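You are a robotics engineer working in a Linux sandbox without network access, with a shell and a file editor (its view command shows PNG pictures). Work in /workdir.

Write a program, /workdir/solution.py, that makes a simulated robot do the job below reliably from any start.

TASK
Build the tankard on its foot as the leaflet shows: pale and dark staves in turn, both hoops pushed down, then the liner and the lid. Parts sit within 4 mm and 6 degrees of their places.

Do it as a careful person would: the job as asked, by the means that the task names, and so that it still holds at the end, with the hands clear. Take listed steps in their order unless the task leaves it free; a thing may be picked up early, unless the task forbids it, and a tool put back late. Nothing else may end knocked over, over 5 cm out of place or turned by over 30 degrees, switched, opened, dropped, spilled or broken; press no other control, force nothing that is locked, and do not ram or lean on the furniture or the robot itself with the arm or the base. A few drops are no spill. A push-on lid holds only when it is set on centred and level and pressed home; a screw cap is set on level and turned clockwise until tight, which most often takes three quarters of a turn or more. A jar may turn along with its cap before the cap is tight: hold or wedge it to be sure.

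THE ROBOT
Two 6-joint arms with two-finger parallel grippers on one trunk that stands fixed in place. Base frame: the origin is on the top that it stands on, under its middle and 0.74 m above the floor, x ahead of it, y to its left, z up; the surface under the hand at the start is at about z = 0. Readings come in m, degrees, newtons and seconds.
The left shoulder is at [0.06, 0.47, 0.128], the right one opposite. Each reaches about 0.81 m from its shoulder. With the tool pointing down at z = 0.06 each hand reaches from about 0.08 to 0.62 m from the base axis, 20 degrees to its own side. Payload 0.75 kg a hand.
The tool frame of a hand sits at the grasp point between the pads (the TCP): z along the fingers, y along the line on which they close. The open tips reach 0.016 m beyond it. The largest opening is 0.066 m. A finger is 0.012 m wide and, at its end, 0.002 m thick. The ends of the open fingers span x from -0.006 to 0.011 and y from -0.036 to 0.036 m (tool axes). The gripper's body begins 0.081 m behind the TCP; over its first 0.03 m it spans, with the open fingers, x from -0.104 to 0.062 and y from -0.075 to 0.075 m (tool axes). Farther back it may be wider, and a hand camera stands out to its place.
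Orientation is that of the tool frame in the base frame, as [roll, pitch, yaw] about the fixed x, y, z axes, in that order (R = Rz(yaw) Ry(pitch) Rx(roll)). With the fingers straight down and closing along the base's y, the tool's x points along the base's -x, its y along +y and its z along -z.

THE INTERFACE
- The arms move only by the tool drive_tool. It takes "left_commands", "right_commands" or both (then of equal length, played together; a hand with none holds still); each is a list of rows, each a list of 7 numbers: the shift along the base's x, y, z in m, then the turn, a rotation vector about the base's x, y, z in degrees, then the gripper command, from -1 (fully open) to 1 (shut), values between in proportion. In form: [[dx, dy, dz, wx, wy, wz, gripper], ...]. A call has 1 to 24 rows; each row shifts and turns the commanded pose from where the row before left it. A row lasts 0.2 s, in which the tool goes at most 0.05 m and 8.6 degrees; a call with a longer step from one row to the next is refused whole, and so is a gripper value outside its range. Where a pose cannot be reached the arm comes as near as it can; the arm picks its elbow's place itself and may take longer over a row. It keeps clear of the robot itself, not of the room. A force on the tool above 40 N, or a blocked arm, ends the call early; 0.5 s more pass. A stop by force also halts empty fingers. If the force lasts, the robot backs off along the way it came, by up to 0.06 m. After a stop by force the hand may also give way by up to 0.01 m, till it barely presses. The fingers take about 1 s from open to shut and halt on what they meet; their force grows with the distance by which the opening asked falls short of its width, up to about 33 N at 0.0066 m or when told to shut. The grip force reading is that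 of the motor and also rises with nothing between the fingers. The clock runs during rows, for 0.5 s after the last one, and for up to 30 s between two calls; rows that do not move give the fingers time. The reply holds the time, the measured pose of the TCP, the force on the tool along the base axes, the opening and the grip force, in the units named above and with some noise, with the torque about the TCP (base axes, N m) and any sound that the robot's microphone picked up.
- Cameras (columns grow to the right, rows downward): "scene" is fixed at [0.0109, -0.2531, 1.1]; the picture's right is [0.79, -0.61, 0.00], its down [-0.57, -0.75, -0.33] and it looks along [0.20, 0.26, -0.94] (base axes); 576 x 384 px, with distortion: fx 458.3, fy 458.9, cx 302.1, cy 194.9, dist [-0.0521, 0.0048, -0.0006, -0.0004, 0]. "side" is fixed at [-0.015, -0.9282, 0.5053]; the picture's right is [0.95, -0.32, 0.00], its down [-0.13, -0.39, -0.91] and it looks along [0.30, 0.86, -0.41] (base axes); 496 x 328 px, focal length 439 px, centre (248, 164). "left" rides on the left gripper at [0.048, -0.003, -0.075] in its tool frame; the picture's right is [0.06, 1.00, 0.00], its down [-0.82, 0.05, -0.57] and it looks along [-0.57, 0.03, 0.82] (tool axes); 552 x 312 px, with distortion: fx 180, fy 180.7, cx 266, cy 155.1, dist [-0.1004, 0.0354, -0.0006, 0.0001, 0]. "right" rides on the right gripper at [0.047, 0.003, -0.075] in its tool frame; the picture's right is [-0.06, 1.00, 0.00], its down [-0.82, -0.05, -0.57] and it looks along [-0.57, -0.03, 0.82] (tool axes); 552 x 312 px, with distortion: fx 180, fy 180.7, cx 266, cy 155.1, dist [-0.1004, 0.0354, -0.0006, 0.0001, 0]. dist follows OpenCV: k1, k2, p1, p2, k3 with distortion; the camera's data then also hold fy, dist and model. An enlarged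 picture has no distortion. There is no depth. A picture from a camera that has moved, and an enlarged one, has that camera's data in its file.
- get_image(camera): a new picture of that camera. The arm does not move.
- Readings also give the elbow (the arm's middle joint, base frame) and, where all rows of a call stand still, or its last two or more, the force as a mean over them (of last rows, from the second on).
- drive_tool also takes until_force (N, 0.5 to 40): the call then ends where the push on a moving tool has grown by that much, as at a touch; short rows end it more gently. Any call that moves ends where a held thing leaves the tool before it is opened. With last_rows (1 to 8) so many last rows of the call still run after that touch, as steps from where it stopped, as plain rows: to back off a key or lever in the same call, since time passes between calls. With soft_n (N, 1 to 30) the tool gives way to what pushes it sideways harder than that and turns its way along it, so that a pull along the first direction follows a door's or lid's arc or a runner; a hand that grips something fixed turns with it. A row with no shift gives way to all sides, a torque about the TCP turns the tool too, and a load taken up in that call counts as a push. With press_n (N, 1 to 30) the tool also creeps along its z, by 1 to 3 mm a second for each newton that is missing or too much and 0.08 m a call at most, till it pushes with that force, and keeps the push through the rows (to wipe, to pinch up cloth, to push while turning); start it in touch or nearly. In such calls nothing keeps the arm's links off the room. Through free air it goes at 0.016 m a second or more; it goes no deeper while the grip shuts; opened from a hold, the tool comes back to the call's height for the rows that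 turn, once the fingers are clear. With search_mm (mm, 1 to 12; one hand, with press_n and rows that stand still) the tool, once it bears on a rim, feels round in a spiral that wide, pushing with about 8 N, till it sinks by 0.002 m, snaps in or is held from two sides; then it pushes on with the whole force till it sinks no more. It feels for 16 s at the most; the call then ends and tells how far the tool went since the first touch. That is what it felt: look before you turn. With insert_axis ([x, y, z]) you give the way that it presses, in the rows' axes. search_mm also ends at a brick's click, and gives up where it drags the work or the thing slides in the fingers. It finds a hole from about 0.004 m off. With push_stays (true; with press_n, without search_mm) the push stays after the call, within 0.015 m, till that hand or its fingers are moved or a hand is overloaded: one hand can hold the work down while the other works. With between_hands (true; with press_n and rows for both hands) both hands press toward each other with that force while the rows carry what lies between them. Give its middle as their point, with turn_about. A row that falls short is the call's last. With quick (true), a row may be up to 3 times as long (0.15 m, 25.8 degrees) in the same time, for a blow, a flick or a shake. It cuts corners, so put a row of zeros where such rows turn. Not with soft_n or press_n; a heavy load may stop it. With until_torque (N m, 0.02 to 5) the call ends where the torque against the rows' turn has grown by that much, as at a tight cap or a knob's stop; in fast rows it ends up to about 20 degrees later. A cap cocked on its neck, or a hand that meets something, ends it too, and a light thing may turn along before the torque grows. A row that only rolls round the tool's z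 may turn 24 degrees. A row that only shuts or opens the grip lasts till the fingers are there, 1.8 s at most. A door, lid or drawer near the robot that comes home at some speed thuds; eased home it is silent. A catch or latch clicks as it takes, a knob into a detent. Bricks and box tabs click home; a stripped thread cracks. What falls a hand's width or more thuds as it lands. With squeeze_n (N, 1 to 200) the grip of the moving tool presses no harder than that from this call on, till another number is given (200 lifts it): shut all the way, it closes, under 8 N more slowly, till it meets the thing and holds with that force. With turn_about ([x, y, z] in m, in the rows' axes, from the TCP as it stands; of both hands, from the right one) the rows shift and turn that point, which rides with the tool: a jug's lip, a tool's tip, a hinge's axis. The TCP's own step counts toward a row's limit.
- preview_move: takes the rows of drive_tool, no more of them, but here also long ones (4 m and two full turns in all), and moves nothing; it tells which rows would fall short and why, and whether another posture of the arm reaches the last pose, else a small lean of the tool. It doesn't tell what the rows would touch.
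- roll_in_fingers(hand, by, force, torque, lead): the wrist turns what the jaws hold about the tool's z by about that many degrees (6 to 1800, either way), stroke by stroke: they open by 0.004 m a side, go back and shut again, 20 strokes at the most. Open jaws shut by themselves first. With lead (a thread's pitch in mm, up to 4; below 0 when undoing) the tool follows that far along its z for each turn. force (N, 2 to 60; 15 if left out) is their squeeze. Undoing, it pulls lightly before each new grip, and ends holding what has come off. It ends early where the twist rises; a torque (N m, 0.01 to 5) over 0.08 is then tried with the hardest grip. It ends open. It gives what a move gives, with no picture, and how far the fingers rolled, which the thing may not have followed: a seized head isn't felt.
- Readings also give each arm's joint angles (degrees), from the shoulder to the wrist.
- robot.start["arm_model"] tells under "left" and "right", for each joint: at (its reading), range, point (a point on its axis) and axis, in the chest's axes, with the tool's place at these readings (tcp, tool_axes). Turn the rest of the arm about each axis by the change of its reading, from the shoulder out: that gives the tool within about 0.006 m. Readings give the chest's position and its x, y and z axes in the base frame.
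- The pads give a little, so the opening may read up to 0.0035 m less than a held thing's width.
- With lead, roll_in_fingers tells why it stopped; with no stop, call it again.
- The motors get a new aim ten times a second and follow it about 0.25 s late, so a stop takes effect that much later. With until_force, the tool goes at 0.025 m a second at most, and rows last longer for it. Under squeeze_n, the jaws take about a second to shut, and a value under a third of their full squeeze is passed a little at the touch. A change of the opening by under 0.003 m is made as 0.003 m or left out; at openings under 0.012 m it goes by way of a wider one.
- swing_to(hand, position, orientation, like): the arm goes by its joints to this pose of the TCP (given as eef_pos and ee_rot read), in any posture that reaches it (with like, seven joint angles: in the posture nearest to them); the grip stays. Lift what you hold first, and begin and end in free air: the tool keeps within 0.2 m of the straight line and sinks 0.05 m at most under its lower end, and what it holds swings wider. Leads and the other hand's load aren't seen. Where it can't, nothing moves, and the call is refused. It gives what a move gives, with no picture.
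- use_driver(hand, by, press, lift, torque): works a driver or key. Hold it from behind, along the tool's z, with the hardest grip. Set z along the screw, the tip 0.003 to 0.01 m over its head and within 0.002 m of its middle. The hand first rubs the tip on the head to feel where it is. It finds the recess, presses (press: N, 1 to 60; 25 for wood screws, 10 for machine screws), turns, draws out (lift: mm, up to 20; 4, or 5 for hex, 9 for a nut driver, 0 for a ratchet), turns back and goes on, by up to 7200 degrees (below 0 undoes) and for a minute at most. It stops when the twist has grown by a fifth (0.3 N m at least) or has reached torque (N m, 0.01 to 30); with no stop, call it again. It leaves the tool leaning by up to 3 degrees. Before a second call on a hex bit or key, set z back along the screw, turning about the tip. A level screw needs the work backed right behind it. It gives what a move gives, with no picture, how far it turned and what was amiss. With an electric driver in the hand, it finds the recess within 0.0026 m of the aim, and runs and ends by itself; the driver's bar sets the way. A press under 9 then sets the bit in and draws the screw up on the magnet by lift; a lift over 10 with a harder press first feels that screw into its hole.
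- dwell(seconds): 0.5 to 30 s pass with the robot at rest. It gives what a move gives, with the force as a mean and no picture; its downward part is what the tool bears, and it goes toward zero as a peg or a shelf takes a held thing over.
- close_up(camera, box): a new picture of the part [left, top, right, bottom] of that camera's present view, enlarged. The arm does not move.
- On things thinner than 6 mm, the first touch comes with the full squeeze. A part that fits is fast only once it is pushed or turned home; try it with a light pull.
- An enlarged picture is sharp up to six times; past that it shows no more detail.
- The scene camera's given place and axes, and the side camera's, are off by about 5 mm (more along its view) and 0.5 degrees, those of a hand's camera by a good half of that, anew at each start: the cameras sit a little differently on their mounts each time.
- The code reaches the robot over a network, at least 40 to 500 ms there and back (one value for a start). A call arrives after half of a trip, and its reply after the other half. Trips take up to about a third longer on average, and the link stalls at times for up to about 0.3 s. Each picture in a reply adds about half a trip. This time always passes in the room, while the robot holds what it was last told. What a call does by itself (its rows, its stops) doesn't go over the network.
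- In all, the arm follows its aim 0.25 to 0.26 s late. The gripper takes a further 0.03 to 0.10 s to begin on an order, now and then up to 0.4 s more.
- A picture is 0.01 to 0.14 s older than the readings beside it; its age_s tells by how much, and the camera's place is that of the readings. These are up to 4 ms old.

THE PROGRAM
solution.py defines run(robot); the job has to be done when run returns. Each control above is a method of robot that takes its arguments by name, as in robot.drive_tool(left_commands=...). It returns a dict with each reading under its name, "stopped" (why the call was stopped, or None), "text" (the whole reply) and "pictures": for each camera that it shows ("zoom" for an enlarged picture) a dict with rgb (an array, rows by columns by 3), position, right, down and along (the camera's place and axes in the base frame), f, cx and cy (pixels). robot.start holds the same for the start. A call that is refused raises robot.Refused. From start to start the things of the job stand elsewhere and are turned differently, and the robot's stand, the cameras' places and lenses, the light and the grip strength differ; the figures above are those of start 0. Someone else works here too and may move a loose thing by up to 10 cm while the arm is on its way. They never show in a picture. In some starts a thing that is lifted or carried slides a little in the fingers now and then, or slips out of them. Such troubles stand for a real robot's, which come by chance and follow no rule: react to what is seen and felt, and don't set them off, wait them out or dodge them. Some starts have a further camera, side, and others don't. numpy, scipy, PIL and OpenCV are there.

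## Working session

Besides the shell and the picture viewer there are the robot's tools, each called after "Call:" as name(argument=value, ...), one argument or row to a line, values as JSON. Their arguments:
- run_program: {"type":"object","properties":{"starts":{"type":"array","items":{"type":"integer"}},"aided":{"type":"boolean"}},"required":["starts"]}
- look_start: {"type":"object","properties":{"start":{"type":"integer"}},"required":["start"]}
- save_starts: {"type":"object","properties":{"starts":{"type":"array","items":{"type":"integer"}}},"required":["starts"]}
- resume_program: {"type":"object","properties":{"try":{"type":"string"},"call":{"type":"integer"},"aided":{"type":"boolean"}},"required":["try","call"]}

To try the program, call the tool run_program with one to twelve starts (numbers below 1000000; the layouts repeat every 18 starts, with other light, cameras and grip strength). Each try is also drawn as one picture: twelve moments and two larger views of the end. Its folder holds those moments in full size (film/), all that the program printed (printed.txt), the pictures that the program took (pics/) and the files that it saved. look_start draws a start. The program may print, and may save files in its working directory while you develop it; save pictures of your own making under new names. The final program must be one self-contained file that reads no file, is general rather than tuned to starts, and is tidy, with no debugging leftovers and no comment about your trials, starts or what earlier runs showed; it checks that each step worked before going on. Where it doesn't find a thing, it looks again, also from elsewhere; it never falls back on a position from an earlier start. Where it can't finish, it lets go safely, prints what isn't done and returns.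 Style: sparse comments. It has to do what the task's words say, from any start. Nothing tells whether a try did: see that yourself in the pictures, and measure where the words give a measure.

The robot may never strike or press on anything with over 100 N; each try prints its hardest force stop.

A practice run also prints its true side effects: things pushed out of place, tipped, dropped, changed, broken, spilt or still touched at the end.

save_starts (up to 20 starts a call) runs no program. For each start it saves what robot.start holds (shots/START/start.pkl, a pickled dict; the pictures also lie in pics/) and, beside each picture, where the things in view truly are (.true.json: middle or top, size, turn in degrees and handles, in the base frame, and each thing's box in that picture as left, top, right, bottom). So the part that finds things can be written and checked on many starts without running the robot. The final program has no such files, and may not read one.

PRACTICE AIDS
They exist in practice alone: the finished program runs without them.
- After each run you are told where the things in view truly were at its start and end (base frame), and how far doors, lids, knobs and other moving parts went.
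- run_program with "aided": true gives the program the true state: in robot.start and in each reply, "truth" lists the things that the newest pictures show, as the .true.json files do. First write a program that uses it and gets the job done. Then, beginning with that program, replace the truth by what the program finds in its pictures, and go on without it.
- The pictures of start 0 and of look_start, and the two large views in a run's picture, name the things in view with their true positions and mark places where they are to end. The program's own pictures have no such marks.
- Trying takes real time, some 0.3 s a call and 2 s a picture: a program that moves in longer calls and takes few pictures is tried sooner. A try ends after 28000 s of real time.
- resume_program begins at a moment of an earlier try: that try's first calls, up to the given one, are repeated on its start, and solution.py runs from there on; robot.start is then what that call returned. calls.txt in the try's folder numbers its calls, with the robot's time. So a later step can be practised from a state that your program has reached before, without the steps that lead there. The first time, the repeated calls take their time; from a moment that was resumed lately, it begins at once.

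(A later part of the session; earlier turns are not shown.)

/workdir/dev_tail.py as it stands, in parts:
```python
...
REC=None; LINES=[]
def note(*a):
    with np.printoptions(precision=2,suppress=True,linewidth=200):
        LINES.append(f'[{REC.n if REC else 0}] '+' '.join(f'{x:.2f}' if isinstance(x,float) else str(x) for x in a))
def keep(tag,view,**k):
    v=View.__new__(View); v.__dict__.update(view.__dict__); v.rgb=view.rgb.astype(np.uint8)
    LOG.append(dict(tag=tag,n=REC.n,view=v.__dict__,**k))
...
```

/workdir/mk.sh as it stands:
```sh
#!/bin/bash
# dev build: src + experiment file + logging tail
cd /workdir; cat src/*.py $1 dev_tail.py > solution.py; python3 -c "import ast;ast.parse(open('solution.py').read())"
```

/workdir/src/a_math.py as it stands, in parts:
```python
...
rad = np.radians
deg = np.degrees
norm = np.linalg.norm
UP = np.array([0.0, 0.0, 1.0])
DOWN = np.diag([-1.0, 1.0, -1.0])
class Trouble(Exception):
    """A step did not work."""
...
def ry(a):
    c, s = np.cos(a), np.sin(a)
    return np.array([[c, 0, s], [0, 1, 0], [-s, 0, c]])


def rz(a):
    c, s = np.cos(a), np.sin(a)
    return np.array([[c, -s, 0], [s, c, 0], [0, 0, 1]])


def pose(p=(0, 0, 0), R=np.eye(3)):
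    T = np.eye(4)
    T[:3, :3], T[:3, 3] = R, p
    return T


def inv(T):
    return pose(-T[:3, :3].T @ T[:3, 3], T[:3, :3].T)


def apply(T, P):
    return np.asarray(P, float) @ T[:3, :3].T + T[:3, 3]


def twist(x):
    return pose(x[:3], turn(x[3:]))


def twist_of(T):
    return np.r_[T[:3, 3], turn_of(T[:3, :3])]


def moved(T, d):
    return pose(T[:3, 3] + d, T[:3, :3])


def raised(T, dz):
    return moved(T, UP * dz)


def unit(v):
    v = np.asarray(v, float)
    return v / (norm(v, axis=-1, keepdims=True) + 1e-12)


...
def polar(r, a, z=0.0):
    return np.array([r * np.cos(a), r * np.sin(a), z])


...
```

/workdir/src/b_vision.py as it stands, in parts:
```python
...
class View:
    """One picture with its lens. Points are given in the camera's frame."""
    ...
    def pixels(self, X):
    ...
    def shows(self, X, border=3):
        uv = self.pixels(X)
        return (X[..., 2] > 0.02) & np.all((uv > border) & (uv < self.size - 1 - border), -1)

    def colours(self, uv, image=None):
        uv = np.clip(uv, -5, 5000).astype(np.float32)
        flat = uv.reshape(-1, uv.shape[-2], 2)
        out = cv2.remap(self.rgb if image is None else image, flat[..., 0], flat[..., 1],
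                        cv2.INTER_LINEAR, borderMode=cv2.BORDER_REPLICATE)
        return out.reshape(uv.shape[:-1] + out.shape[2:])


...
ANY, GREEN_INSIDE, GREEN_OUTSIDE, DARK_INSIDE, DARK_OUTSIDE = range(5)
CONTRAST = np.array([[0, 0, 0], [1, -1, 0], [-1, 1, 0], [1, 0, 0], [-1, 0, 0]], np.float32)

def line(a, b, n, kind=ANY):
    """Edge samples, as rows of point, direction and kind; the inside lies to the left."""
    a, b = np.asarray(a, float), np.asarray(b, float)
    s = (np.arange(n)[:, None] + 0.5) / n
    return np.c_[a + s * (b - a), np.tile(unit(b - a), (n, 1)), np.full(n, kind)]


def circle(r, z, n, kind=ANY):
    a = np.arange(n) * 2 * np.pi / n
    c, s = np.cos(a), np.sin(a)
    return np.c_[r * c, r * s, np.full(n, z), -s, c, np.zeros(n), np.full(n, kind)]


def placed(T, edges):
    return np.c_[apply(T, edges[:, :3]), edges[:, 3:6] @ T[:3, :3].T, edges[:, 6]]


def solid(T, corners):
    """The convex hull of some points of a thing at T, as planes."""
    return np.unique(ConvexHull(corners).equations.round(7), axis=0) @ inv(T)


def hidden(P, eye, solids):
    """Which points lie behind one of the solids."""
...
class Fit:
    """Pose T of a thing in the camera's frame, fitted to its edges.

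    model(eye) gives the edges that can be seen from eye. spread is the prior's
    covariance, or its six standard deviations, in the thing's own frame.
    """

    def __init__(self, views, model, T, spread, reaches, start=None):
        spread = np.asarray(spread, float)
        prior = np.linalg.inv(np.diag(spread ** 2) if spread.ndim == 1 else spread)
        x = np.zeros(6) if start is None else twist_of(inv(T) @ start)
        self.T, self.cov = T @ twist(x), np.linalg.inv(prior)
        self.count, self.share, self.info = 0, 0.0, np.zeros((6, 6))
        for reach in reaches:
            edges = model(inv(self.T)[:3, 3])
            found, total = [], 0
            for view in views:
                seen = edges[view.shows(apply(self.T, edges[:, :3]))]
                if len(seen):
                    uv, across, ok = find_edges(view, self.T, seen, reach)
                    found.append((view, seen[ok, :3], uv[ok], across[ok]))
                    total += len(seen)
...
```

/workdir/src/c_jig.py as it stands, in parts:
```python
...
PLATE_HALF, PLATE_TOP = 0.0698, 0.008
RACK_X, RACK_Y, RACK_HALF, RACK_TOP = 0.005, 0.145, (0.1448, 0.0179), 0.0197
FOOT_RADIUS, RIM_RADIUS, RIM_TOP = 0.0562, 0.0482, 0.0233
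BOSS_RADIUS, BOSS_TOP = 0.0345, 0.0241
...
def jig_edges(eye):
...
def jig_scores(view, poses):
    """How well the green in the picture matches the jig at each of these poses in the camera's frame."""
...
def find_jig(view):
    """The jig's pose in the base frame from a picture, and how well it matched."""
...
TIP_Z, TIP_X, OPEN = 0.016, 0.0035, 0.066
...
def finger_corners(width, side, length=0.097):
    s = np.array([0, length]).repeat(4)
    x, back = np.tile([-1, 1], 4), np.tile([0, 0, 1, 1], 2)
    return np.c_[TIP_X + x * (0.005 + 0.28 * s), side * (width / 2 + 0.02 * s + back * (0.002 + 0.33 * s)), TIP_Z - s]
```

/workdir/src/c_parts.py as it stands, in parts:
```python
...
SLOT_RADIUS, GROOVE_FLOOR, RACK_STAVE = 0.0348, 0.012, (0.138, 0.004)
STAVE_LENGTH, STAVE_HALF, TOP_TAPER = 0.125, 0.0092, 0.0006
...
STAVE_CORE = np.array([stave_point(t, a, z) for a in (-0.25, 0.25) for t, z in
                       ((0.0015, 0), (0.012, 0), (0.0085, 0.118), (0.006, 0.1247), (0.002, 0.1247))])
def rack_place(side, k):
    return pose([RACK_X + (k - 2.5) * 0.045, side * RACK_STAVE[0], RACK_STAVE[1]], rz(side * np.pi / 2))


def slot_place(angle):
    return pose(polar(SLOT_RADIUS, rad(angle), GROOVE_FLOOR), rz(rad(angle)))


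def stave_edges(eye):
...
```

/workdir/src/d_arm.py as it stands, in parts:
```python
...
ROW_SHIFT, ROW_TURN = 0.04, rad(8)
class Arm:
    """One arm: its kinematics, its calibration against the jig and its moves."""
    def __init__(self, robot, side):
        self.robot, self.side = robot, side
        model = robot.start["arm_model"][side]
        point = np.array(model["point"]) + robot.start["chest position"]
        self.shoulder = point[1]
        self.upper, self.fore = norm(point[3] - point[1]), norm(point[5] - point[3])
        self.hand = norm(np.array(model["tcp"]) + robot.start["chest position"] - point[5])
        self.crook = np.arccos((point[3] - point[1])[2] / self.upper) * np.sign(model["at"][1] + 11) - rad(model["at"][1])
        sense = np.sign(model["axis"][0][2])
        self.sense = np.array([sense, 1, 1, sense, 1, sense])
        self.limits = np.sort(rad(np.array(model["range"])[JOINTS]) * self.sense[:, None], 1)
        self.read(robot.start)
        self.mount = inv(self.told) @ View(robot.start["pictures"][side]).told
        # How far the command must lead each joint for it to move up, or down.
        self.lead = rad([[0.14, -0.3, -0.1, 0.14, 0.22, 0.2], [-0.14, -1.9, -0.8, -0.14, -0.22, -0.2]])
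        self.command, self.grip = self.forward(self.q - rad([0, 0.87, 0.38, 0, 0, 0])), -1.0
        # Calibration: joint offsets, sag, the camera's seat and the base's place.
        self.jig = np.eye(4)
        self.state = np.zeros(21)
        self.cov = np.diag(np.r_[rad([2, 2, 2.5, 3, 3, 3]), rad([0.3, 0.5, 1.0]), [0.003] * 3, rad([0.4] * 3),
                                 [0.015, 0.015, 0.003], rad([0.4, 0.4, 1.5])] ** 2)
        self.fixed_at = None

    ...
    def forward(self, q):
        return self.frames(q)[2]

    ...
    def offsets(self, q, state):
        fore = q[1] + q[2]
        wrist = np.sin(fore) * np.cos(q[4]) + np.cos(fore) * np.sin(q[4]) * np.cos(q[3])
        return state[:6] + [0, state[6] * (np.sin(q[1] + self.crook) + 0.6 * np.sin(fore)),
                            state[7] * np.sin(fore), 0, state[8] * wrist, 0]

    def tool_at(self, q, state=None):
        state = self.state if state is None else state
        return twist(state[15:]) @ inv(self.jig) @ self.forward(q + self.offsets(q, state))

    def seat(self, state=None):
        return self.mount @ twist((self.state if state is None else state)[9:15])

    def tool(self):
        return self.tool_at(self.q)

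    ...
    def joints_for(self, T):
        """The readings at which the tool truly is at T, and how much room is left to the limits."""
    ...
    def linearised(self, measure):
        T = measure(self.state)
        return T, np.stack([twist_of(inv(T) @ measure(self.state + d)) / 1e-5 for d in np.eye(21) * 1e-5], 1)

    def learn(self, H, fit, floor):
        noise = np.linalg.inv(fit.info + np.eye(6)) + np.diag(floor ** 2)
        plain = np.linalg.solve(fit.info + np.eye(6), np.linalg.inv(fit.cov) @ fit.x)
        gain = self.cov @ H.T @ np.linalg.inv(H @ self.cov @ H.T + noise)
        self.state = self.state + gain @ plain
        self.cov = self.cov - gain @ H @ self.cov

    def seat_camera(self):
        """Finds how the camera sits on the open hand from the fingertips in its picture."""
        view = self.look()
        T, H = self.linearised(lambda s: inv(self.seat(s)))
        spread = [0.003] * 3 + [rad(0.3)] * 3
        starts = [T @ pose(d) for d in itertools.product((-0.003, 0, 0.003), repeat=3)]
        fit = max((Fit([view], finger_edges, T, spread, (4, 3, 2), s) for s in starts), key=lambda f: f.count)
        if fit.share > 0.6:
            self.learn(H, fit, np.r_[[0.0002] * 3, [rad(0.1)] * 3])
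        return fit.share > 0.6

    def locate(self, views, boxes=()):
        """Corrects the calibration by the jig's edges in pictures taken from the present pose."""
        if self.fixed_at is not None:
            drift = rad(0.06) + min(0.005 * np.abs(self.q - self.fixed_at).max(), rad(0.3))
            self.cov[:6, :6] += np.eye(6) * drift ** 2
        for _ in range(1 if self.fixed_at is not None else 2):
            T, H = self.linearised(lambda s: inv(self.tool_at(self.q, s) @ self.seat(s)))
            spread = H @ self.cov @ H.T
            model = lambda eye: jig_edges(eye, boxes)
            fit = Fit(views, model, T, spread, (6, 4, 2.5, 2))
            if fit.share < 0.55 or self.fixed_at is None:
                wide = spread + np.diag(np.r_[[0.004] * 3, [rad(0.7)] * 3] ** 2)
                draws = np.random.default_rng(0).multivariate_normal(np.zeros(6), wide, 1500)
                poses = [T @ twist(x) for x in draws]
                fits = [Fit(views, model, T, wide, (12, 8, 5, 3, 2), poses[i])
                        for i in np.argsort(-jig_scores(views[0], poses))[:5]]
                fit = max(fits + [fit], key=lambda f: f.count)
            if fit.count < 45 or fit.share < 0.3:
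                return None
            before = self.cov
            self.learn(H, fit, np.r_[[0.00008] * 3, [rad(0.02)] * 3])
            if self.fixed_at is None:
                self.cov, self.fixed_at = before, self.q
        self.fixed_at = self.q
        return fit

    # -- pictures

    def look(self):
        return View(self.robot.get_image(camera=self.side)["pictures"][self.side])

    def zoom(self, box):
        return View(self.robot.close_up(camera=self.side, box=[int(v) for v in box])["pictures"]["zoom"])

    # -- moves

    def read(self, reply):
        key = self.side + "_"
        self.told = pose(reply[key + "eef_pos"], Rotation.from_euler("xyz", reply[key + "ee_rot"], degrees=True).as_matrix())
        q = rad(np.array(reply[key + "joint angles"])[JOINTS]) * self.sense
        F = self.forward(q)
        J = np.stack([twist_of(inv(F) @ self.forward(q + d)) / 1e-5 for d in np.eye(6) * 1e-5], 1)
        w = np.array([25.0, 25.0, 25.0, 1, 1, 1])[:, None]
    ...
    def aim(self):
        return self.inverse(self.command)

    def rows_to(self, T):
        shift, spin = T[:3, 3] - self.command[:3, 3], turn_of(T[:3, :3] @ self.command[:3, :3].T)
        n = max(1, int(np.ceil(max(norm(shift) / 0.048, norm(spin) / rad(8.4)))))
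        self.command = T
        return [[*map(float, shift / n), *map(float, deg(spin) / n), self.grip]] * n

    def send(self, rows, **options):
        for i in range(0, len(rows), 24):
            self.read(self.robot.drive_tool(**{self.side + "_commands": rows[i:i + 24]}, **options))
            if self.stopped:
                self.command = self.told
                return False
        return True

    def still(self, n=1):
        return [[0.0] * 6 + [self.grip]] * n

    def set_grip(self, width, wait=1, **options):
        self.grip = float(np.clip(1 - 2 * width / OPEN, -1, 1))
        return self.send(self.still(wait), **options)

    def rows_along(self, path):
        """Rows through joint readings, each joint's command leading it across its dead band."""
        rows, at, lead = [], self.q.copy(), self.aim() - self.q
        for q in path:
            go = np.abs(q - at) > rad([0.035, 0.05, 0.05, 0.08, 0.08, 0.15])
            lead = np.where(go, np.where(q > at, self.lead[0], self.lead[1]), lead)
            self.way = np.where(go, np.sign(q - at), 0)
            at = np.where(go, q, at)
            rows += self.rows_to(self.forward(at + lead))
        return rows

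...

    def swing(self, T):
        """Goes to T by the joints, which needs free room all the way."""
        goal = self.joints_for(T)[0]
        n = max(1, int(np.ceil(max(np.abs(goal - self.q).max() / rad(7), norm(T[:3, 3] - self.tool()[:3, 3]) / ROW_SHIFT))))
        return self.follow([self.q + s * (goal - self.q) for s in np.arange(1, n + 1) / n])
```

```bash
cd /workdir; python3 - <<'E'
s=open('src/b_vision.py').read()
s=s.replace("""        spread = np.asarray(spread, float)
        prior = np.linalg.inv(np.diag(spread ** 2) if spread.ndim == 1 else spread)
""","""        prior = np.linalg.inv(spread)
""")
s=s.replace("""    model(eye) gives the edges that can be seen from eye. spread is the prior's
    covariance, or its six standard deviations, in the thing's own frame.""","""    model(eye) gives the edges that can be seen from eye. spread is the prior's
    covariance in the thing's own frame.""")
s=s.replace("        self.count, self.share, self.info = 0, 0.0, np.zeros((6, 6))\n","        self.count, self.share, self.info, self.x = 0, 0.0, np.zeros((6, 6)), x\n")
s+='''

def spread_of(shifts, turns, about=(0, 0, 0)):
    """Covariance of a pose from deviations in m and degrees; the turns are about the given point."""
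    A = np.eye(6)
    A[:3, 3:] = np.cross(about, np.eye(3)).T
    return A @ np.diag(np.r_[np.broadcast_to(shifts, 3), rad(np.broadcast_to(turns, 3))] ** 2) @ A.T


def twists(X):
    M = np.tile(np.eye(4), (len(X), 1, 1))
    M[:, :3, :3], M[:, :3, 3] = Rotation.from_rotvec(X[:, 3:]).as_matrix(), X[:, :3]
    return M


def contrast(views, edges, poses, gap):
    """For each pose, how strongly the pictures change across the edges."""
    total = 0
    for view in views:
        turned = poses[:, :3, :3].transpose(0, 2, 1)
        X = edges[:, :3] @ turned + poses[:, None, :3, 3]
        uv = view.pixels(X)
        across = unit(view.pixels(X + 1e-4 * edges[:, 3:6] @ turned) - uv)[..., ::-1] * [-gap, gap]
        step = view.colours(uv + across) - view.colours(uv - across)
        kind = edges[:, 6].astype(int)
        power = np.where(kind == ANY, norm(step, axis=2) / 1.5, (step * CONTRAST[kind]).sum(2))
        total = total + (np.tanh(power / 35) * view.shows(X)).mean(1)
    return total


def search(views, model, T, spread, gaps=(5, 3, 2), draws=900):
    """A Fit that first looks all over the prior."""
    rng = np.random.default_rng(0)
    edges = model(inv(T)[:3, 3])
    X, fits = np.zeros((1, 6)), [Fit(views, model, T, spread, (6, 4, 2.5, 2))]
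    for k, gap in enumerate(gaps if len(edges) else ()):
        X = X[rng.integers(len(X), size=draws)] + 0.35 ** k * rng.multivariate_normal(np.zeros(6), spread, draws)
        X = X[np.argsort(-contrast(views, edges, T @ twists(X), gap))[:25]]
    fits += [Fit(views, model, T, spread, (5, 3, 2), T @ twist(x)) for x in X[:12:3]]
    return max(fits, key=lambda f: f.count)
'''
open('src/b_vision.py','w').write(s)

s=open('src/d_arm.py').read()
s=s.replace("spread = [0.003] * 3 + [rad(0.3)] * 3","spread = spread_of(0.003, 0.3)")
a=s.index("    def locate("); b=s.index("    # -- pictures")
s=s[:a]+'''    def locate(self, views, marks):
        """Corrects the calibration by the fixed edges, marks(eye), in pictures taken from the present pose."""
        if self.fixed_at is not None:
            drift = rad(0.03) + min(0.002 * np.abs(self.q - self.fixed_at).max(), rad(0.1))
            self.cov[:6, :6] += np.eye(6) * drift ** 2
        for _ in range(1 if self.fixed_at is not None else 2):
            T, H = self.linearised(lambda s: inv(self.tool_at(self.q, s) @ self.seat(s)))
            spread = H @ self.cov @ H.T
            fit = Fit(views, marks, T, spread, (5, 3, 2, 1.5))
            if fit.share < 0.55 or self.fixed_at is None:
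                wide = spread + spread_of(0.004, 0.7)
                poses = T @ twists(np.random.default_rng(0).multivariate_normal(np.zeros(6), wide, 1500))
                fits = [Fit(views, marks, T, wide, (12, 8, 5, 3, 2), poses[i])
                        for i in np.argsort(-jig_scores(views[0], poses))[:5]]
                best = max(fits, key=lambda f: f.count)
                fit = best if best.count > 1.15 * fit.count else fit
            if fit.count < 45 or fit.share < 0.35:
                return None
            before = self.cov
            self.learn(H, fit, np.r_[[0.0001] * 3, [rad(0.05)] * 3])
            if self.fixed_at is None:
                self.cov, self.fixed_at = before, self.q
        self.fixed_at = self.q
        return fit

'''+s[b:]
a=s.index("    def zoom("); b=s.index("    # -- moves")
s=s[:a]+'''    def zoom(self, X, margin=6):
        """An enlarged picture round these points of the camera's frame."""
        uv = self.lens.pixels(X)
        half = ((np.ptp(uv, axis=0) / 2 + margin) / self.lens.size).max().clip(0.09, 0.49) * self.lens.size
        middle = ((uv.min(0) + uv.max(0)) / 2).clip(half, self.lens.size - half)
        box = [int(v) for v in np.r_[middle - half, middle + half]]
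        return View(self.robot.close_up(camera=self.side, box=box)["pictures"]["zoom"])

    def fingers(self):
        return [solid(self.tool(), finger_corners(self.width, s)) for s in (1, -1)]

'''+s[b:]
s=s.replace("""        self.mount = inv(self.told) @ View(robot.start["pictures"][side]).told
""","""        self.lens = View(robot.start["pictures"][side])
        self.mount = inv(self.told) @ self.lens.told
        self.way = np.zeros(6)
""")
s=s.replace("                self.command = self.told\n","                self.command, self.way = self.told, np.zeros(6)\n")
a=s.index("    def rows_along("); b=s.index("    def line(")
s=s[:a]+'''    def rows_along(self, path, gently):
        """Rows through joint readings, each joint's command leading it across its dead band."""
        rows, at, lead = [], self.q.copy(), self.aim() - self.q
        for q in path:
            go = np.abs(q - at) > rad([0.035, 0.05, 0.05, 0.08, 0.08, 0.15])
            way = np.where(go, np.sign(q - at), self.way)
            usual = np.where(way > 0, self.lead[0], self.lead[1])
            lead = np.where(way != self.way, usual, np.where(go, np.clip(lead, usual - rad(0.5), usual + rad(0.5)), lead))
            if gently and (way != self.way)[1]:
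                rows += self.rows_to(self.forward(at + lead))
            self.way, at = way, np.where(go, q, at)
            rows += self.rows_to(self.forward(at + lead))
        return rows

    def follow(self, path, gently=False, rest=1, **options):
        return self.send(self.rows_along(path, gently) + self.still(rest), **options)

    def settle(self, T, back, point=(0, 0, 0), tolerance=0.001, tries=6):
        """Comes in to T from a little way back, again and again, till the given point of the tool is within tolerance.

        The joints stick in very small moves, so each of them gets a run-up.
        """
        goal = self.joints_for(T)[0]
        points = np.array([point, point, (0, 0, 0)])
        run_up = self.joints_for(moved(T, back))[0] - goal
        least = rad([0.3, 0.4, 0.5, 0.55, 0.5, 0.5])
        choices = [np.where(np.abs(run_up) < least, least * signs, run_up) for signs in itertools.product((1, -1), repeat=6)]
        run_up = min(choices, key=lambda d: norm(apply(self.tool_at(goal + d), points) - apply(T, points) - back))
        bias = np.zeros(6)
        for _ in range(tries):
            if not self.follow([goal + bias + s * run_up for s in (1, 1, 0.5, 0)], gently=True):
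                break
            miss = apply(self.tool(), point) - apply(T, point)
            note('settle', miss * 1e3, deg(self.q - goal))
            if norm(miss[:2]) < tolerance and abs(miss[2]) < 0.001 + 2 * tolerance:
                return True
            bias = np.clip(bias + 0.65 * (goal - self.q), -rad(1.5), rad(1.5))
        return False

'''+s[b:]
a=s.index("    def swing(")
s=s[:a]+'''    def tools_at(self, Q):
        """The tool's poses for many joint readings at once."""
        Q = Q + self.offsets(self.q, self.state)
        base = Rotation.from_euler("z", Q[:, :1])
        upper = base * Rotation.from_euler("y", Q[:, 1:2] + self.crook)
        fore = base * Rotation.from_euler("y", Q[:, 1:2] + Q[:, 2:3])
        M = np.tile(np.eye(4), (len(Q), 1, 1))
        M[:, :3, :3] = (fore * Rotation.from_euler("ZYZ", Q[:, 3:])).as_matrix()
        M[:, :3, 3] = self.shoulder + upper.apply(UP * self.upper) + fore.apply(UP * self.fore) + M[:, :3, 2] * self.hand
        return twist(self.state[15:]) @ inv(self.jig) @ M

    def route(self, goal, points, ground):
        """Joint readings from here to goal that keep these points of the tool above the ground."""
        s = np.linspace(0, 1, 31)[:, None]
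        bumps = np.maximum(0, 1 - 3 * np.abs(s - [1 / 3, 2 / 3]))
        rng = np.random.default_rng(0)
        width = rad([6, 10, 14, 8, 14, 10])

        def paths(X):
            Q = self.q + s * (goal - self.q) + bumps @ X
            low = np.minimum(self.limits[:, 0] + rad(3), np.minimum(self.q, goal))
            high = np.maximum(self.limits[:, 1] - rad(3), np.maximum(self.q, goal))
            low[[2, 4]] = np.minimum([self.crook + rad(15), rad(15)], np.minimum(self.q, goal)[[2, 4]])
            return Q.clip(low, high)

        def judge(X):
            Q = paths(X)
            M = self.tools_at(Q.reshape(-1, 6))
            depth = ground.depth(points @ M[:, :3, :3].transpose(0, 2, 1) + M[:, None, :3, 3]).max(1).reshape(len(X), -1)
            length = norm(np.diff(Q, axis=1), axis=2).sum(1)
            allowed = np.maximum(0, np.maximum(depth[:, :1] * (1 - 5 * s.T), depth[:, -1:] * (5 * s.T - 4)))
            over = np.maximum(0, depth - allowed)
            return length + 60 * over.sum(1) + 200 * over.max(1), over.max(1)

        best = np.zeros((1, 2, 6))
        for k in range(24):
            cost, over = judge(best)
            if over[0] < 0.001 and (k == 0 or k % 8 == 0):
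                return paths(best[:1])[0]
            X = best[rng.integers(len(best), size=200)] + rng.normal(size=(200, 2, 6)) * width * 0.7 ** (k % 8)
            X = np.concatenate([best, X])
            best = X[np.argsort(judge(X)[0])[:8]]
        if judge(best)[1][0] > 0.005:
            raise Trouble(f"there is no free way for the {self.side} arm")
        return paths(best[:1])[0]

    def travel(self, T, ground, load=(), speed=1.0):
        """Goes to T round what stands about, with the points of a load given in the tool's frame."""
        goal, spare = self.joints_for(T)
        if spare < -0.004:
            raise Trouble(f"the {self.side} arm cannot reach")
        Q = self.route(goal, np.vstack([hand_points(self.width), *load]), ground)
        M = self.tools_at(Q)
        steps = np.maximum(np.abs(np.diff(Q, axis=0)).max(1) / rad(7), norm(np.diff(M[:, :3, 3], axis=0), axis=1) / ROW_SHIFT)
        time = np.r_[0, np.cumsum(steps + 1e-6)] / speed
        ticks = np.linspace(0, time[-1], int(time[-1]) + 2)
        ticks = np.r_[ticks[1:-1], (ticks[-2] + 3 * ticks[-1]) / 4, ticks[-1]]
        if not self.follow(np.stack([np.interp(ticks, time, q) for q in Q.T], 1), rest=2):
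            raise Trouble(f"the {self.side} arm was stopped on its way")
'''
open('src/d_arm.py','w').write(s)

s=open('src/c_jig.py').read()
s+='''

def between(corners, pairs, n):
    return np.vstack([np.linspace(corners[a], corners[b], n) for a, b in pairs])


def hand_points(width):
    """Points on the outside of the hand, in the tool's frame."""
    fingers = [between(finger_corners(width, s), [(k, k + 4) for k in range(4)], 7) for s in (1, -1)]
    body = [[x, y, -0.081] for x in np.linspace(-0.104, 0.062, 7) for y in np.linspace(-0.075, 0.075, 6)]
    camera = [[x, y, z] for x, z in ((0.036, -0.066), (0.07, -0.058), (0.085, -0.08)) for y in (-0.025, 0, 0.025)]
    wrist = [polar(0.055, a, -0.2) for a in np.arange(6) * np.pi / 3]
    return np.vstack(fingers + [body, camera, wrist])
'''
open('src/c_jig.py','w').write(s)
E
cat > src/e_bench.py <<'E'


# --------------------------------------------------------------- the bench

class Ground:
    """Heights of what stands about, grown by a margin. Each block is (points round its outline, top)."""
    CELL, LOW, SIZE = 0.002, np.array([-0.6, -0.7]), (560, 700)

    def __init__(self, blocks, margin):
        self.heights = np.zeros(self.SIZE, np.float32)
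        for outline, top in sorted(blocks, key=lambda block: block[1]):
            cells = np.round((np.asarray(outline)[:, :2] - self.LOW) / self.CELL).astype(np.int32)
            cv2.fillConvexPoly(self.heights, cv2.convexHull(cells[:, ::-1].copy()), float(top))
        # Beside a block the ground falls away steeply, so depth also tells how near its side a point is.
        self.near = [self.heights]
        for k in range(round(margin / self.CELL)):
            shape = cv2.MORPH_CROSS if k % 2 == 0 else cv2.MORPH_RECT
            self.near.append(cv2.dilate(self.near[-1], cv2.getStructuringElement(shape, (3, 3))))
        self.near, self.margin = np.stack(self.near, -1), margin

    def depth(self, P):
        """How far each point is inside the margin; more than the margin means a touch."""
        i, j = np.moveaxis(np.round((P[..., :2] - self.LOW) / self.CELL).clip(0, np.array(self.SIZE) - 1).astype(int), -1, 0)
        z = P[..., 2]
        out = np.zeros(z.shape, np.float32)
        close = self.near[i, j, -1] + self.margin > z
        under = self.near[i[close], j[close]] - z[close][:, None]
        aside = self.CELL * np.arange(self.near.shape[-1])
        out[close] = self.margin - np.maximum(aside, -under).min(1) + 0.3 * np.maximum(under[:, 0], 0)
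        return out


def rectangle(x0, x1, y0, y1):
    return np.array([[x0, y0], [x1, y0], [x1, y1], [x0, y1]])


def disc(middle, r):
    return np.asarray(middle)[:2] + circle(r, 0, 16)[:, :2]


class Bench:
    """What is known of the things on the bench."""

    def __init__(self, jig):
        self.jig = jig
        self.racked = {(side, k): rack_place(side, k) for side in (1, -1) for k in range(6)}
        self.standing = {}

    def staves(self):
        return list(self.racked.values()) + list(self.standing.values())

    def solids(self, but=None):
        return [solid(T, STAVE_CORE) for T in self.staves() if T is not but]

    def marks(self, solids):
        """The fixed edges that a camera can see past these further solids."""
        solids = solids + self.solids()

        def model(eye):
            staves = [placed(T, stave_edges(apply(inv(T), eye))[::3]) for T in self.racked.values()]
            edges = np.vstack([jig_edges(eye)] + [e[e[:, 2] > RACK_TOP + 0.002] for e in staves])
            return edges[~hidden(edges[:, :3], eye, solids)]
        return model

    def ground(self, margin=0.012, but=None):
        blocks = [(disc([0, 0], FOOT_RADIUS), BOSS_TOP), (rectangle(-0.07, 0.07, -0.07, 0.07), PLATE_TOP),
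                  (disc(inv(self.jig)[:3, 3], 0.07), 1.2), (rectangle(0.19, 0.5, -0.7, 0.7), 0.45)]
        blocks += [(rectangle(-0.14, 0.15, y - 0.018, y + 0.018), RACK_TOP) for y in (RACK_Y, -RACK_Y)]
        blocks += [(rectangle(*r), 0.13) for r in ((-0.6, -0.17, -0.7, 0.7), (-0.6, 0.5, 0.2, 0.7), (-0.6, 0.5, -0.7, -0.2))]
        blocks += [(apply(T, STAVE_CORE), T[2, 3] + STAVE_LENGTH) for T in self.staves() if T is not but]
        return Ground(blocks, margin)
E
cat > src/f_staves.py <<'E'


# -------------------------------------------------------------- the staves

SHUT_TIP_Z, STAVE_BITE = 0.019, 0.018
STAVE_POINTS = between(STAVE_CORE, [(0, 4), (1, 2), (5, 9), (6, 7)], 8)
STAVE_FOOT = np.array([0.0065, 0.0, 0.0])
# The far half first. The row grows at both ends, so that the hand can lean to the free side.
ORDER = (30, 60, 90, 0, 330, 300, 270, 240, 210, 180, 120, 150)


def stave_grasp(facing, tilt):
    """The tool in a stave's frame, with a finger on each face; it leans to the camera's side."""
    R = rz(facing * np.pi / 2) @ DOWN @ ry(-rad(tilt))
    tips = [0.0045, facing * 0.002 * tilt / 30, STAVE_LENGTH - STAVE_BITE]
    return pose(tips - R @ [TIP_X, 0, SHUT_TIP_Z], R)


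class Job:
    def __init__(self, robot):
        self.robot = robot
        self.arms = {1: Arm(robot, "left"), -1: Arm(robot, "right")}
        jig, score = find_jig(View(robot.start["pictures"]["scene"]))
        self.bench = Bench(jig)
        for arm in self.arms.values():
            arm.jig = jig
        self.out = None

    def sign(self, arm):
        return 1 if arm.side == "left" else -1

    def park(self, arm):
        arm.travel(pose([-0.1, 0.33 * self.sign(arm), 0.22], DOWN), self.bench.ground())

    def use(self, arm):
        """Only one arm at a time comes near the foot."""
        if self.out not in (None, arm):
            self.park(self.out)
        self.out = arm

    def fix(self, arm, views=(), solids=()):
        view = arm.look()
        before = arm.tool()
        fit = arm.locate([view, *views], self.bench.marks(arm.fingers() + list(solids)))
        note('fix', arm.side, fit and (fit.count, round(fit.share, 2)), twist_of(inv(before) @ arm.tool()) * [1e3, 1e3, 1e3, 57, 57, 57])
        return fit

    def calibrate(self):
        for side, arm in self.arms.items():
            arm.seat_camera()
            arm.go(raised(arm.tool(), 0.015), pose([-0.1, 0.33 * side, 0.24], DOWN))
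        for side, arm in self.arms.items():
            self.use(arm)
            for x, y, z, yaw, tilt in ((-0.06, 0.13, 0.21, 0, 0), (-0.03, 0.1, 0.2, -60, 0), (-0.1, 0.1, 0.19, -10, 20),
                                       (-0.02, 0.06, 0.17, -130, 5), (-0.04, 0.02, 0.16, -50, 25)):
                T = pose([x, y * side, z], rz(rad(yaw * side)) @ DOWN @ ry(-rad(tilt)))
                if arm.joints_for(T)[1] > 0:
                    arm.travel(T, self.bench.ground(0.02))
                    self.fix(arm)

    # -- one stave

    def see_stave(self, arm, T, spread, solids):
        """Fits a stave that is thought to be at T; gives the fit, in the camera's frame, and the picture."""
        seen = inv(arm.camera()) @ T
        view = arm.zoom(apply(seen, STAVE_POINTS))
        solids = [planes @ T for planes in solids + arm.fingers()]

        def model(eye):
            edges = stave_edges(eye)
            return edges[~hidden(edges[:, :3], eye, solids)]
        fit = search([view], model, seen, spread)
        note('stave', fit.count, round(fit.share, 2), fit.x * [1e3, 1e3, 1e3, 57, 57, 57])
        keep('stave', view, T=fit.T, E=model(inv(fit.T)[:3, 3]), cam=arm.camera(), truth=getattr(REC, 'truth', None) if 'truth' in REC.__dict__ else None)
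        return fit, view

    def choose_grasp(self, arm, source, angle):
        slot, choices = slot_place(angle), []
        for facing, tilt in itertools.product((1, -1), range(0, 31, 5)):
            crowded = (angle + 30 * facing) % 360 in self.bench.standing
            grasp = stave_grasp(facing, tilt)
            spare = min(arm.joints_for(T @ grasp)[1] for T in (source, raised(source, 0.035), slot, raised(slot, 0.025)))
            if spare > 0.004 and not (crowded and tilt > 10):
                choices.append((tilt + 15 * crowded * (1 + tilt / 5) - 1500 * min(spare, 0.025), facing, tilt, spare))
        note('grasp', arm.side, angle, min(choices) if choices else None)
        return stave_grasp(*min(choices)[1:3]) if choices else None

    def pick_stave(self, arm, source, grasp):
        T = source @ grasp
        arm.set_grip(0.03)
        back = unit(UP - T[:3, 2]) * 0.035
        arm.travel(moved(T, back), self.bench.ground())
        self.fix(arm)
        arm.go(moved(T, back / 5), step=0.015)
        arm.settle(T, back / 5, (TIP_X, 0, SHUT_TIP_Z), 0.0012)
        arm.set_grip(0, wait=4)
        note('width', arm.width * 1e3)
        held = inv(arm.camera()) @ source
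        arm.go(raised(arm.tool(), 0.034), step=0.01, gently=True)
        return held

    def place_stave(self, arm, held, angle):
        slot = slot_place(angle)
        outward, along = slot[:3, 0], slot[:3, 1]
        free = sum(s for s in (1, -1) if (angle + 30 * s) % 360 not in self.bench.standing)
        spread = spread_of([0.0015, 0.002, 0.002], [3, 1, 1.5], [0.0045, 0, 0.11])

        def tool_for(T):
            return T @ inv(held) @ inv(arm.seat())

        def sunk():
            return BOSS_TOP - apply(arm.camera() @ held, STAVE_FOOT)[2]

        hover = raised(slot, BOSS_TOP + 0.004 - GROOVE_FLOOR)
        wait = moved(hover, UP * 0.012 + outward * 0.012 + along * free * 0.016)
        arm.travel(tool_for(wait), self.bench.ground(), [apply(arm.seat() @ held, STAVE_POINTS)], speed=0.7)
        for attempt in range(5):
            fit, view = self.see_stave(arm, arm.camera() @ held, spread, self.bench.solids())
            held = fit.T
            self.fix(arm, [view], [solid(arm.camera() @ held, STAVE_CORE)])
            point = apply(arm.seat() @ held, STAVE_FOOT)
            back = UP * 0.005 + outward * 0.003 + along * free * 0.002
            arm.go(tool_for(moved(hover, back)), step=0.01)
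            arm.settle(tool_for(hover), back, point, 0.0007, 8)
            arm.go(raised(arm.tool(), -0.006 + sunk()), step=0.003, rest=2)
            note('entry', sunk() * 1e3, apply(inv(slot) @ arm.camera() @ held, STAVE_FOOT) * 1e3, arm.force)
            if sunk() > 0.003:
                break
            arm.go(tool_for(wait), step=0.01, gently=True)
        for _ in range(3):
            arm.go(tool_for(raised(slot, -0.004 * _)), step=0.004, rest=2)
            note('seat', twist_of(inv(slot) @ arm.camera() @ held) * [1e3, 1e3, 1e3, 57, 57, 57], arm.force)
        arm.go(raised(arm.tool(), 0.001), gently=True)
        arm.set_grip(0.024, wait=3)
        T = arm.tool()
        arm.go(moved(T, unit(UP - T[:3, 2]) * 0.035), step=0.012, gently=True)
        fit, view = self.see_stave(arm, slot, spread_of(0.0015, 1.5), self.bench.solids())
        self.bench.standing[angle] = slot
E
cat > e5.py <<'E'

def main(robot):
    job=Job(robot); job.calibrate(); B=job.bench
    for angle in (30,60,90):
        side=1 if angle%60==0 else -1; arm=job.arms[side]; job.use(arm)
        for key in sorted(k for k in B.racked if k[0]==side):
            G=job.choose_grasp(arm,B.racked[key],angle)
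            if G is not None: break
        held=job.pick_stave(arm,B.racked[key],G); del B.racked[key]
        job.place_stave(arm,held,angle)
    job.park(arm)
E
./mk.sh e5.py
```

```text
(no output)
```

Call:
run_program(
  starts=[0],
  aided=true,
)

```text
start 0: the program ran to its end; ended at 193 s after 109 calls; force stops 0; side effects: none; picture: runs/012_start0/film.png
truly, at the start (base frame, m): pale stave middle [0.212, 0.105, 0.067], turned -180.0 degrees; pale stave middle [0.257, 0.105, 0.067], turned -180.0 degrees; pale stave middle [0.302, 0.105, 0.067], turned -180.0 degrees; pale stave middle [0.347, 0.105, 0.067], turned -180.0 degrees; pale stave middle [0.392, 0.105, 0.067], turned -180.0 degrees; pale stave middle [0.437, 0.105, 0.067], turned -180.0 degrees; dark stave middle [0.213, -0.184, 0.067], turned 0.0 degrees; dark stave middle [0.258, -0.184, 0.067], turned 0.0 degrees; dark stave middle [0.303, -0.184, 0.067], turned 0.0 degrees; dark stave middle [0.348, -0.184, 0.067], turned 0.0 degrees; dark stave middle [0.393, -0.184, 0.067], turned 0.0 degrees; dark stave middle [0.438, -0.184, 0.067], turned 0.0 degrees; plain hoop middle [0.119, 0.286, 0.008], turned 166.0 degrees; handle hoop middle [0.339, -0.383, 0.016], turned -160.0 degrees; steel liner middle [0.329, 0.244, 0.064], turned 71.0 degrees; tankard lid middle [0.498, -0.362, 0.022], turned -164.0 degrees
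truly, at the end (base frame, m): pale stave middle [0.343, -0.005, 0.071], turned 150.0 degrees; pale stave middle [0.257, 0.105, 0.067], turned -180.0 degrees; pale stave middle [0.302, 0.105, 0.067], turned -180.0 degrees; pale stave middle [0.347, 0.105, 0.067], turned -180.0 degrees; pale stave middle [0.392, 0.105, 0.067], turned -180.0 degrees; pale stave middle [0.437, 0.105, 0.067], turned -180.0 degrees; dark stave middle [0.357, -0.022, 0.071], turned 119.0 degrees; dark stave middle [0.321, 0.002, 0.071], turned 180.0 degrees; dark stave middle [0.303, -0.184, 0.067], turned 0.0 degrees; dark stave middle [0.348, -0.184, 0.067], turned 0.0 degrees; dark stave middle [0.393, -0.184, 0.067], turned 0.0 degrees; dark stave middle [0.438, -0.184, 0.067], turned 0.0 degrees; plain hoop middle [0.119, 0.286, 0.008], turned 166.0 degrees; handle hoop middle [0.339, -0.383, 0.016], turned -160.0 degrees; steel liner middle [0.329, 0.244, 0.064], turned 71.0 degrees; tankard lid middle [0.498, -0.362, 0.022], turned -164.0 degrees
```

```bash
cd /workdir; cat runs/012*/log.txt | cut -c1-170
```

```text
[6] fix left (491, 0.75) [ 1.02  3.29  1.03 -1.19  0.16  1.88]
[8] fix left (559, 0.78) [ 0.2  -0.68  0.2  -0.07 -0.2   0.15]
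[10] fix left (474, 0.79) [-0.02  0.3   0.42 -0.04  0.07 -0.08]
[12] fix left (440, 0.84) [-0.42 -0.24 -0.02  0.15  0.04 -0.06]
[14] fix left (397, 0.75) [-0.27  0.16 -0.28 -0.02 -0.03  0.  ]
[17] fix right (512, 0.72) [ 6.23  1.02 -0.06  1.19 -1.11 -1.72]
[19] fix right (570, 0.79) [ 0.85 -0.98  0.12  0.02 -0.11 -0.05]
[21] fix right (495, 0.85) [-0.28  0.67  0.2   0.13 -0.03  0.03]
[23] fix right (448, 0.88) [ 0.23  0.12  0.13 -0.1  -0.03 -0.02]
[25] fix right (413, 0.77) [-0.12 -0.08  0.19  0.05  0.06 -0.03]
[25] grasp right 30 (np.float64(-31.947437697796012), 1, 5, np.float64(0.02463162513186401))
[28] fix right (417, 0.81) [ 0.21  0.02 -0.49 -0.04  0.07  0.08]
[30] settle [-0.01  0.68  0.1 ] [-0.01  0.03 -0.05  0.09 -0.09  0.09]
[31] width 7.70
[35] stave 120 0.89 [-0.97 -0.93 -0.32 -1.07  0.14  0.42]
[36] fix right (366, 0.82) [ 0.29 -0.33  0.65 -0.02 -0.09  0.03]
[38] settle [-0.62 -1.72 -4.45] [-0.04  0.57 -0.18 -0.02  0.3   0.16]
[39] settle [-0.15 -0.56 -5.25] [-0.01  0.4   0.29 -0.02 -0.31  0.15]
[40] settle [0.78 0.06 3.1 ] [ 0.12 -0.29 -0.09 -0.3   0.08 -0.07]
[41] settle [ 0.2  -0.71 -4.73] [ 0.05  0.49  0.02 -0.18 -0.1   0.24]
[42] settle [-0.12  1.37  4.14] [-0.14 -0.54  0.2   0.39 -0.19 -0.35]
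[43] settle [ 0.37 -0.72 -0.52] [ 0.06  0.28 -0.42 -0.23  0.37 -0.06]
[44] settle [-0.15  0.09 -3.93] [ 0.1   0.2   0.38 -0.15 -0.44  0.31]
[45] settle [ 0.3  -0.13 -1.54] [-0.03  0.2  -0.07 -0.   -0.   -0.18]
[46] entry 5.74 [ 6.51 -0.66  6.36] [13.3 18.1  5.4]
[47] seat [-0.8  -1.13 -2.09 -0.28  0.31 -0.04] [14.9 19.8  3.9]
[48] seat [ 0.11 -0.4  -4.52 -0.17  0.07 -0.07] [13.4 18.9  3.9]
[49] seat [ 1.31  0.91 -4.57  0.27 -0.64  0.29] [4.4 6.9 2.2]
[53] stave 103 0.75 [ 0.16  0.41 -3.42  0.33 -0.05  0.29]
[55] grasp left 60 (np.float64(-12.78765913480001), 1, 0, np.float64(0.008525106089866674))
[59] fix left (192, 0.83) [ 0.02 -0.4   0.13  0.02  0.08 -0.06]
[61] settle [ 0.33  0.44 -0.83] [ 0.12  0.04  0.11 -0.09 -0.08  0.22]
[62] width 7.70
[65] stave 112 0.90 [-0.12  0.23  0.17 -0.03  0.27 -0.16]
[66] fix left (467, 0.79) [-0.15 -0.04  0.21 -0.02  0.01  0.01]
[68] settle [ 1.56 -1.39  0.04] [-0.1   0.53 -0.99  0.28  0.31 -0.29]
[69] settle [ 0.39 -0.5   0.53] [-0.07 -0.11  0.1   0.13 -0.17 -0.14]
[70] entry 14.64 [ 6.22  0.39 -2.54] [ 15.9 -27.6   5.3]
[71] seat [-0.21  0.25 -2.08  0.31 -0.26  0.01] [ 13.6 -24.9   4. ]
[72] seat [-0.27 -0.4  -3.97 -0.13  0.01  0.01] [ 12.8 -25.2   7.9]
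[73] seat [-0.13 -1.56 -4.16 -0.49  0.2   0.04] [ 11.6 -21.5   9.3]
[77] stave 66 0.69 [ 0.66 -1.24 -4.3  -0.15  0.03  1.44]
[79] grasp right 90 (np.float64(-30.21719395318373), 1, 0, np.float64(0.020144795968789153))
[82] fix right (402, 0.8) [-0.05 -0.12  0.15  0.08 -0.11 -0.11]
[84] settle [-0.41 -0.67 -0.87] [-0.06  0.04  0.12  0.1   0.02 -0.17]
[85] width 7.70
[89] stave 94 0.78 [ 0.28  0.22 -0.13 -0.02  0.18 -0.09]
[90] fix right (498, 0.89) [-0.24  0.69 -1.06  0.02  0.08  0.08]
[92] settle [ 2.31 -1.15 -4.16] [-0.06  0.04  0.72 -0.35 -0.69  0.32]
[93] settle [-2.74 -0.23 -6.65] [ 0.03  0.33  0.67  0.35 -0.45 -0.35]
[94] settle [ 0.52 -1.33 -1.89] [-0.02  0.32 -0.2  -0.16  0.25  0.16]
[95] settle [0.83 0.72 3.66] [ 0.11 -0.54  0.27 -0.25 -0.26 -0.28]
[96] settle [-2.87  0.08 -1.88] [-0.02  0.63 -0.77  0.49  0.73  0.45]
[97] settle [2.15 1.37 3.29] [ 0.1  -0.44  0.18 -0.39 -0.42 -0.04]
[98] settle [-1.72 -1.05 -1.85] [-0.05  0.31 -0.2   0.26  0.4  -0.23]
[99] settle [0.91 0.06 1.92] [ 0.02  0.22 -0.77 -0.17  0.54 -0.16]
[100] entry 12.08 [ 5.17 -0.44  0.02] [12.8 24.3  4.7]
[101] seat [-1.18 -0.45  0.36  0.04  0.36 -0.01] [ 8.3 16.3  2.5]
[102] seat [ 0.22 -1.28 -3.53 -0.01 -0.36 -0.22] [11.1 20.5  6.3]
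[103] seat [ 1.09 -1.75 -3.77 -0.5  -0.38 -0.25] [ 5.   5.6 13.4]
[107] stave 68 0.71 [-1.38 -2.51 -0.9  -0.03 -0.13  0.35]
```

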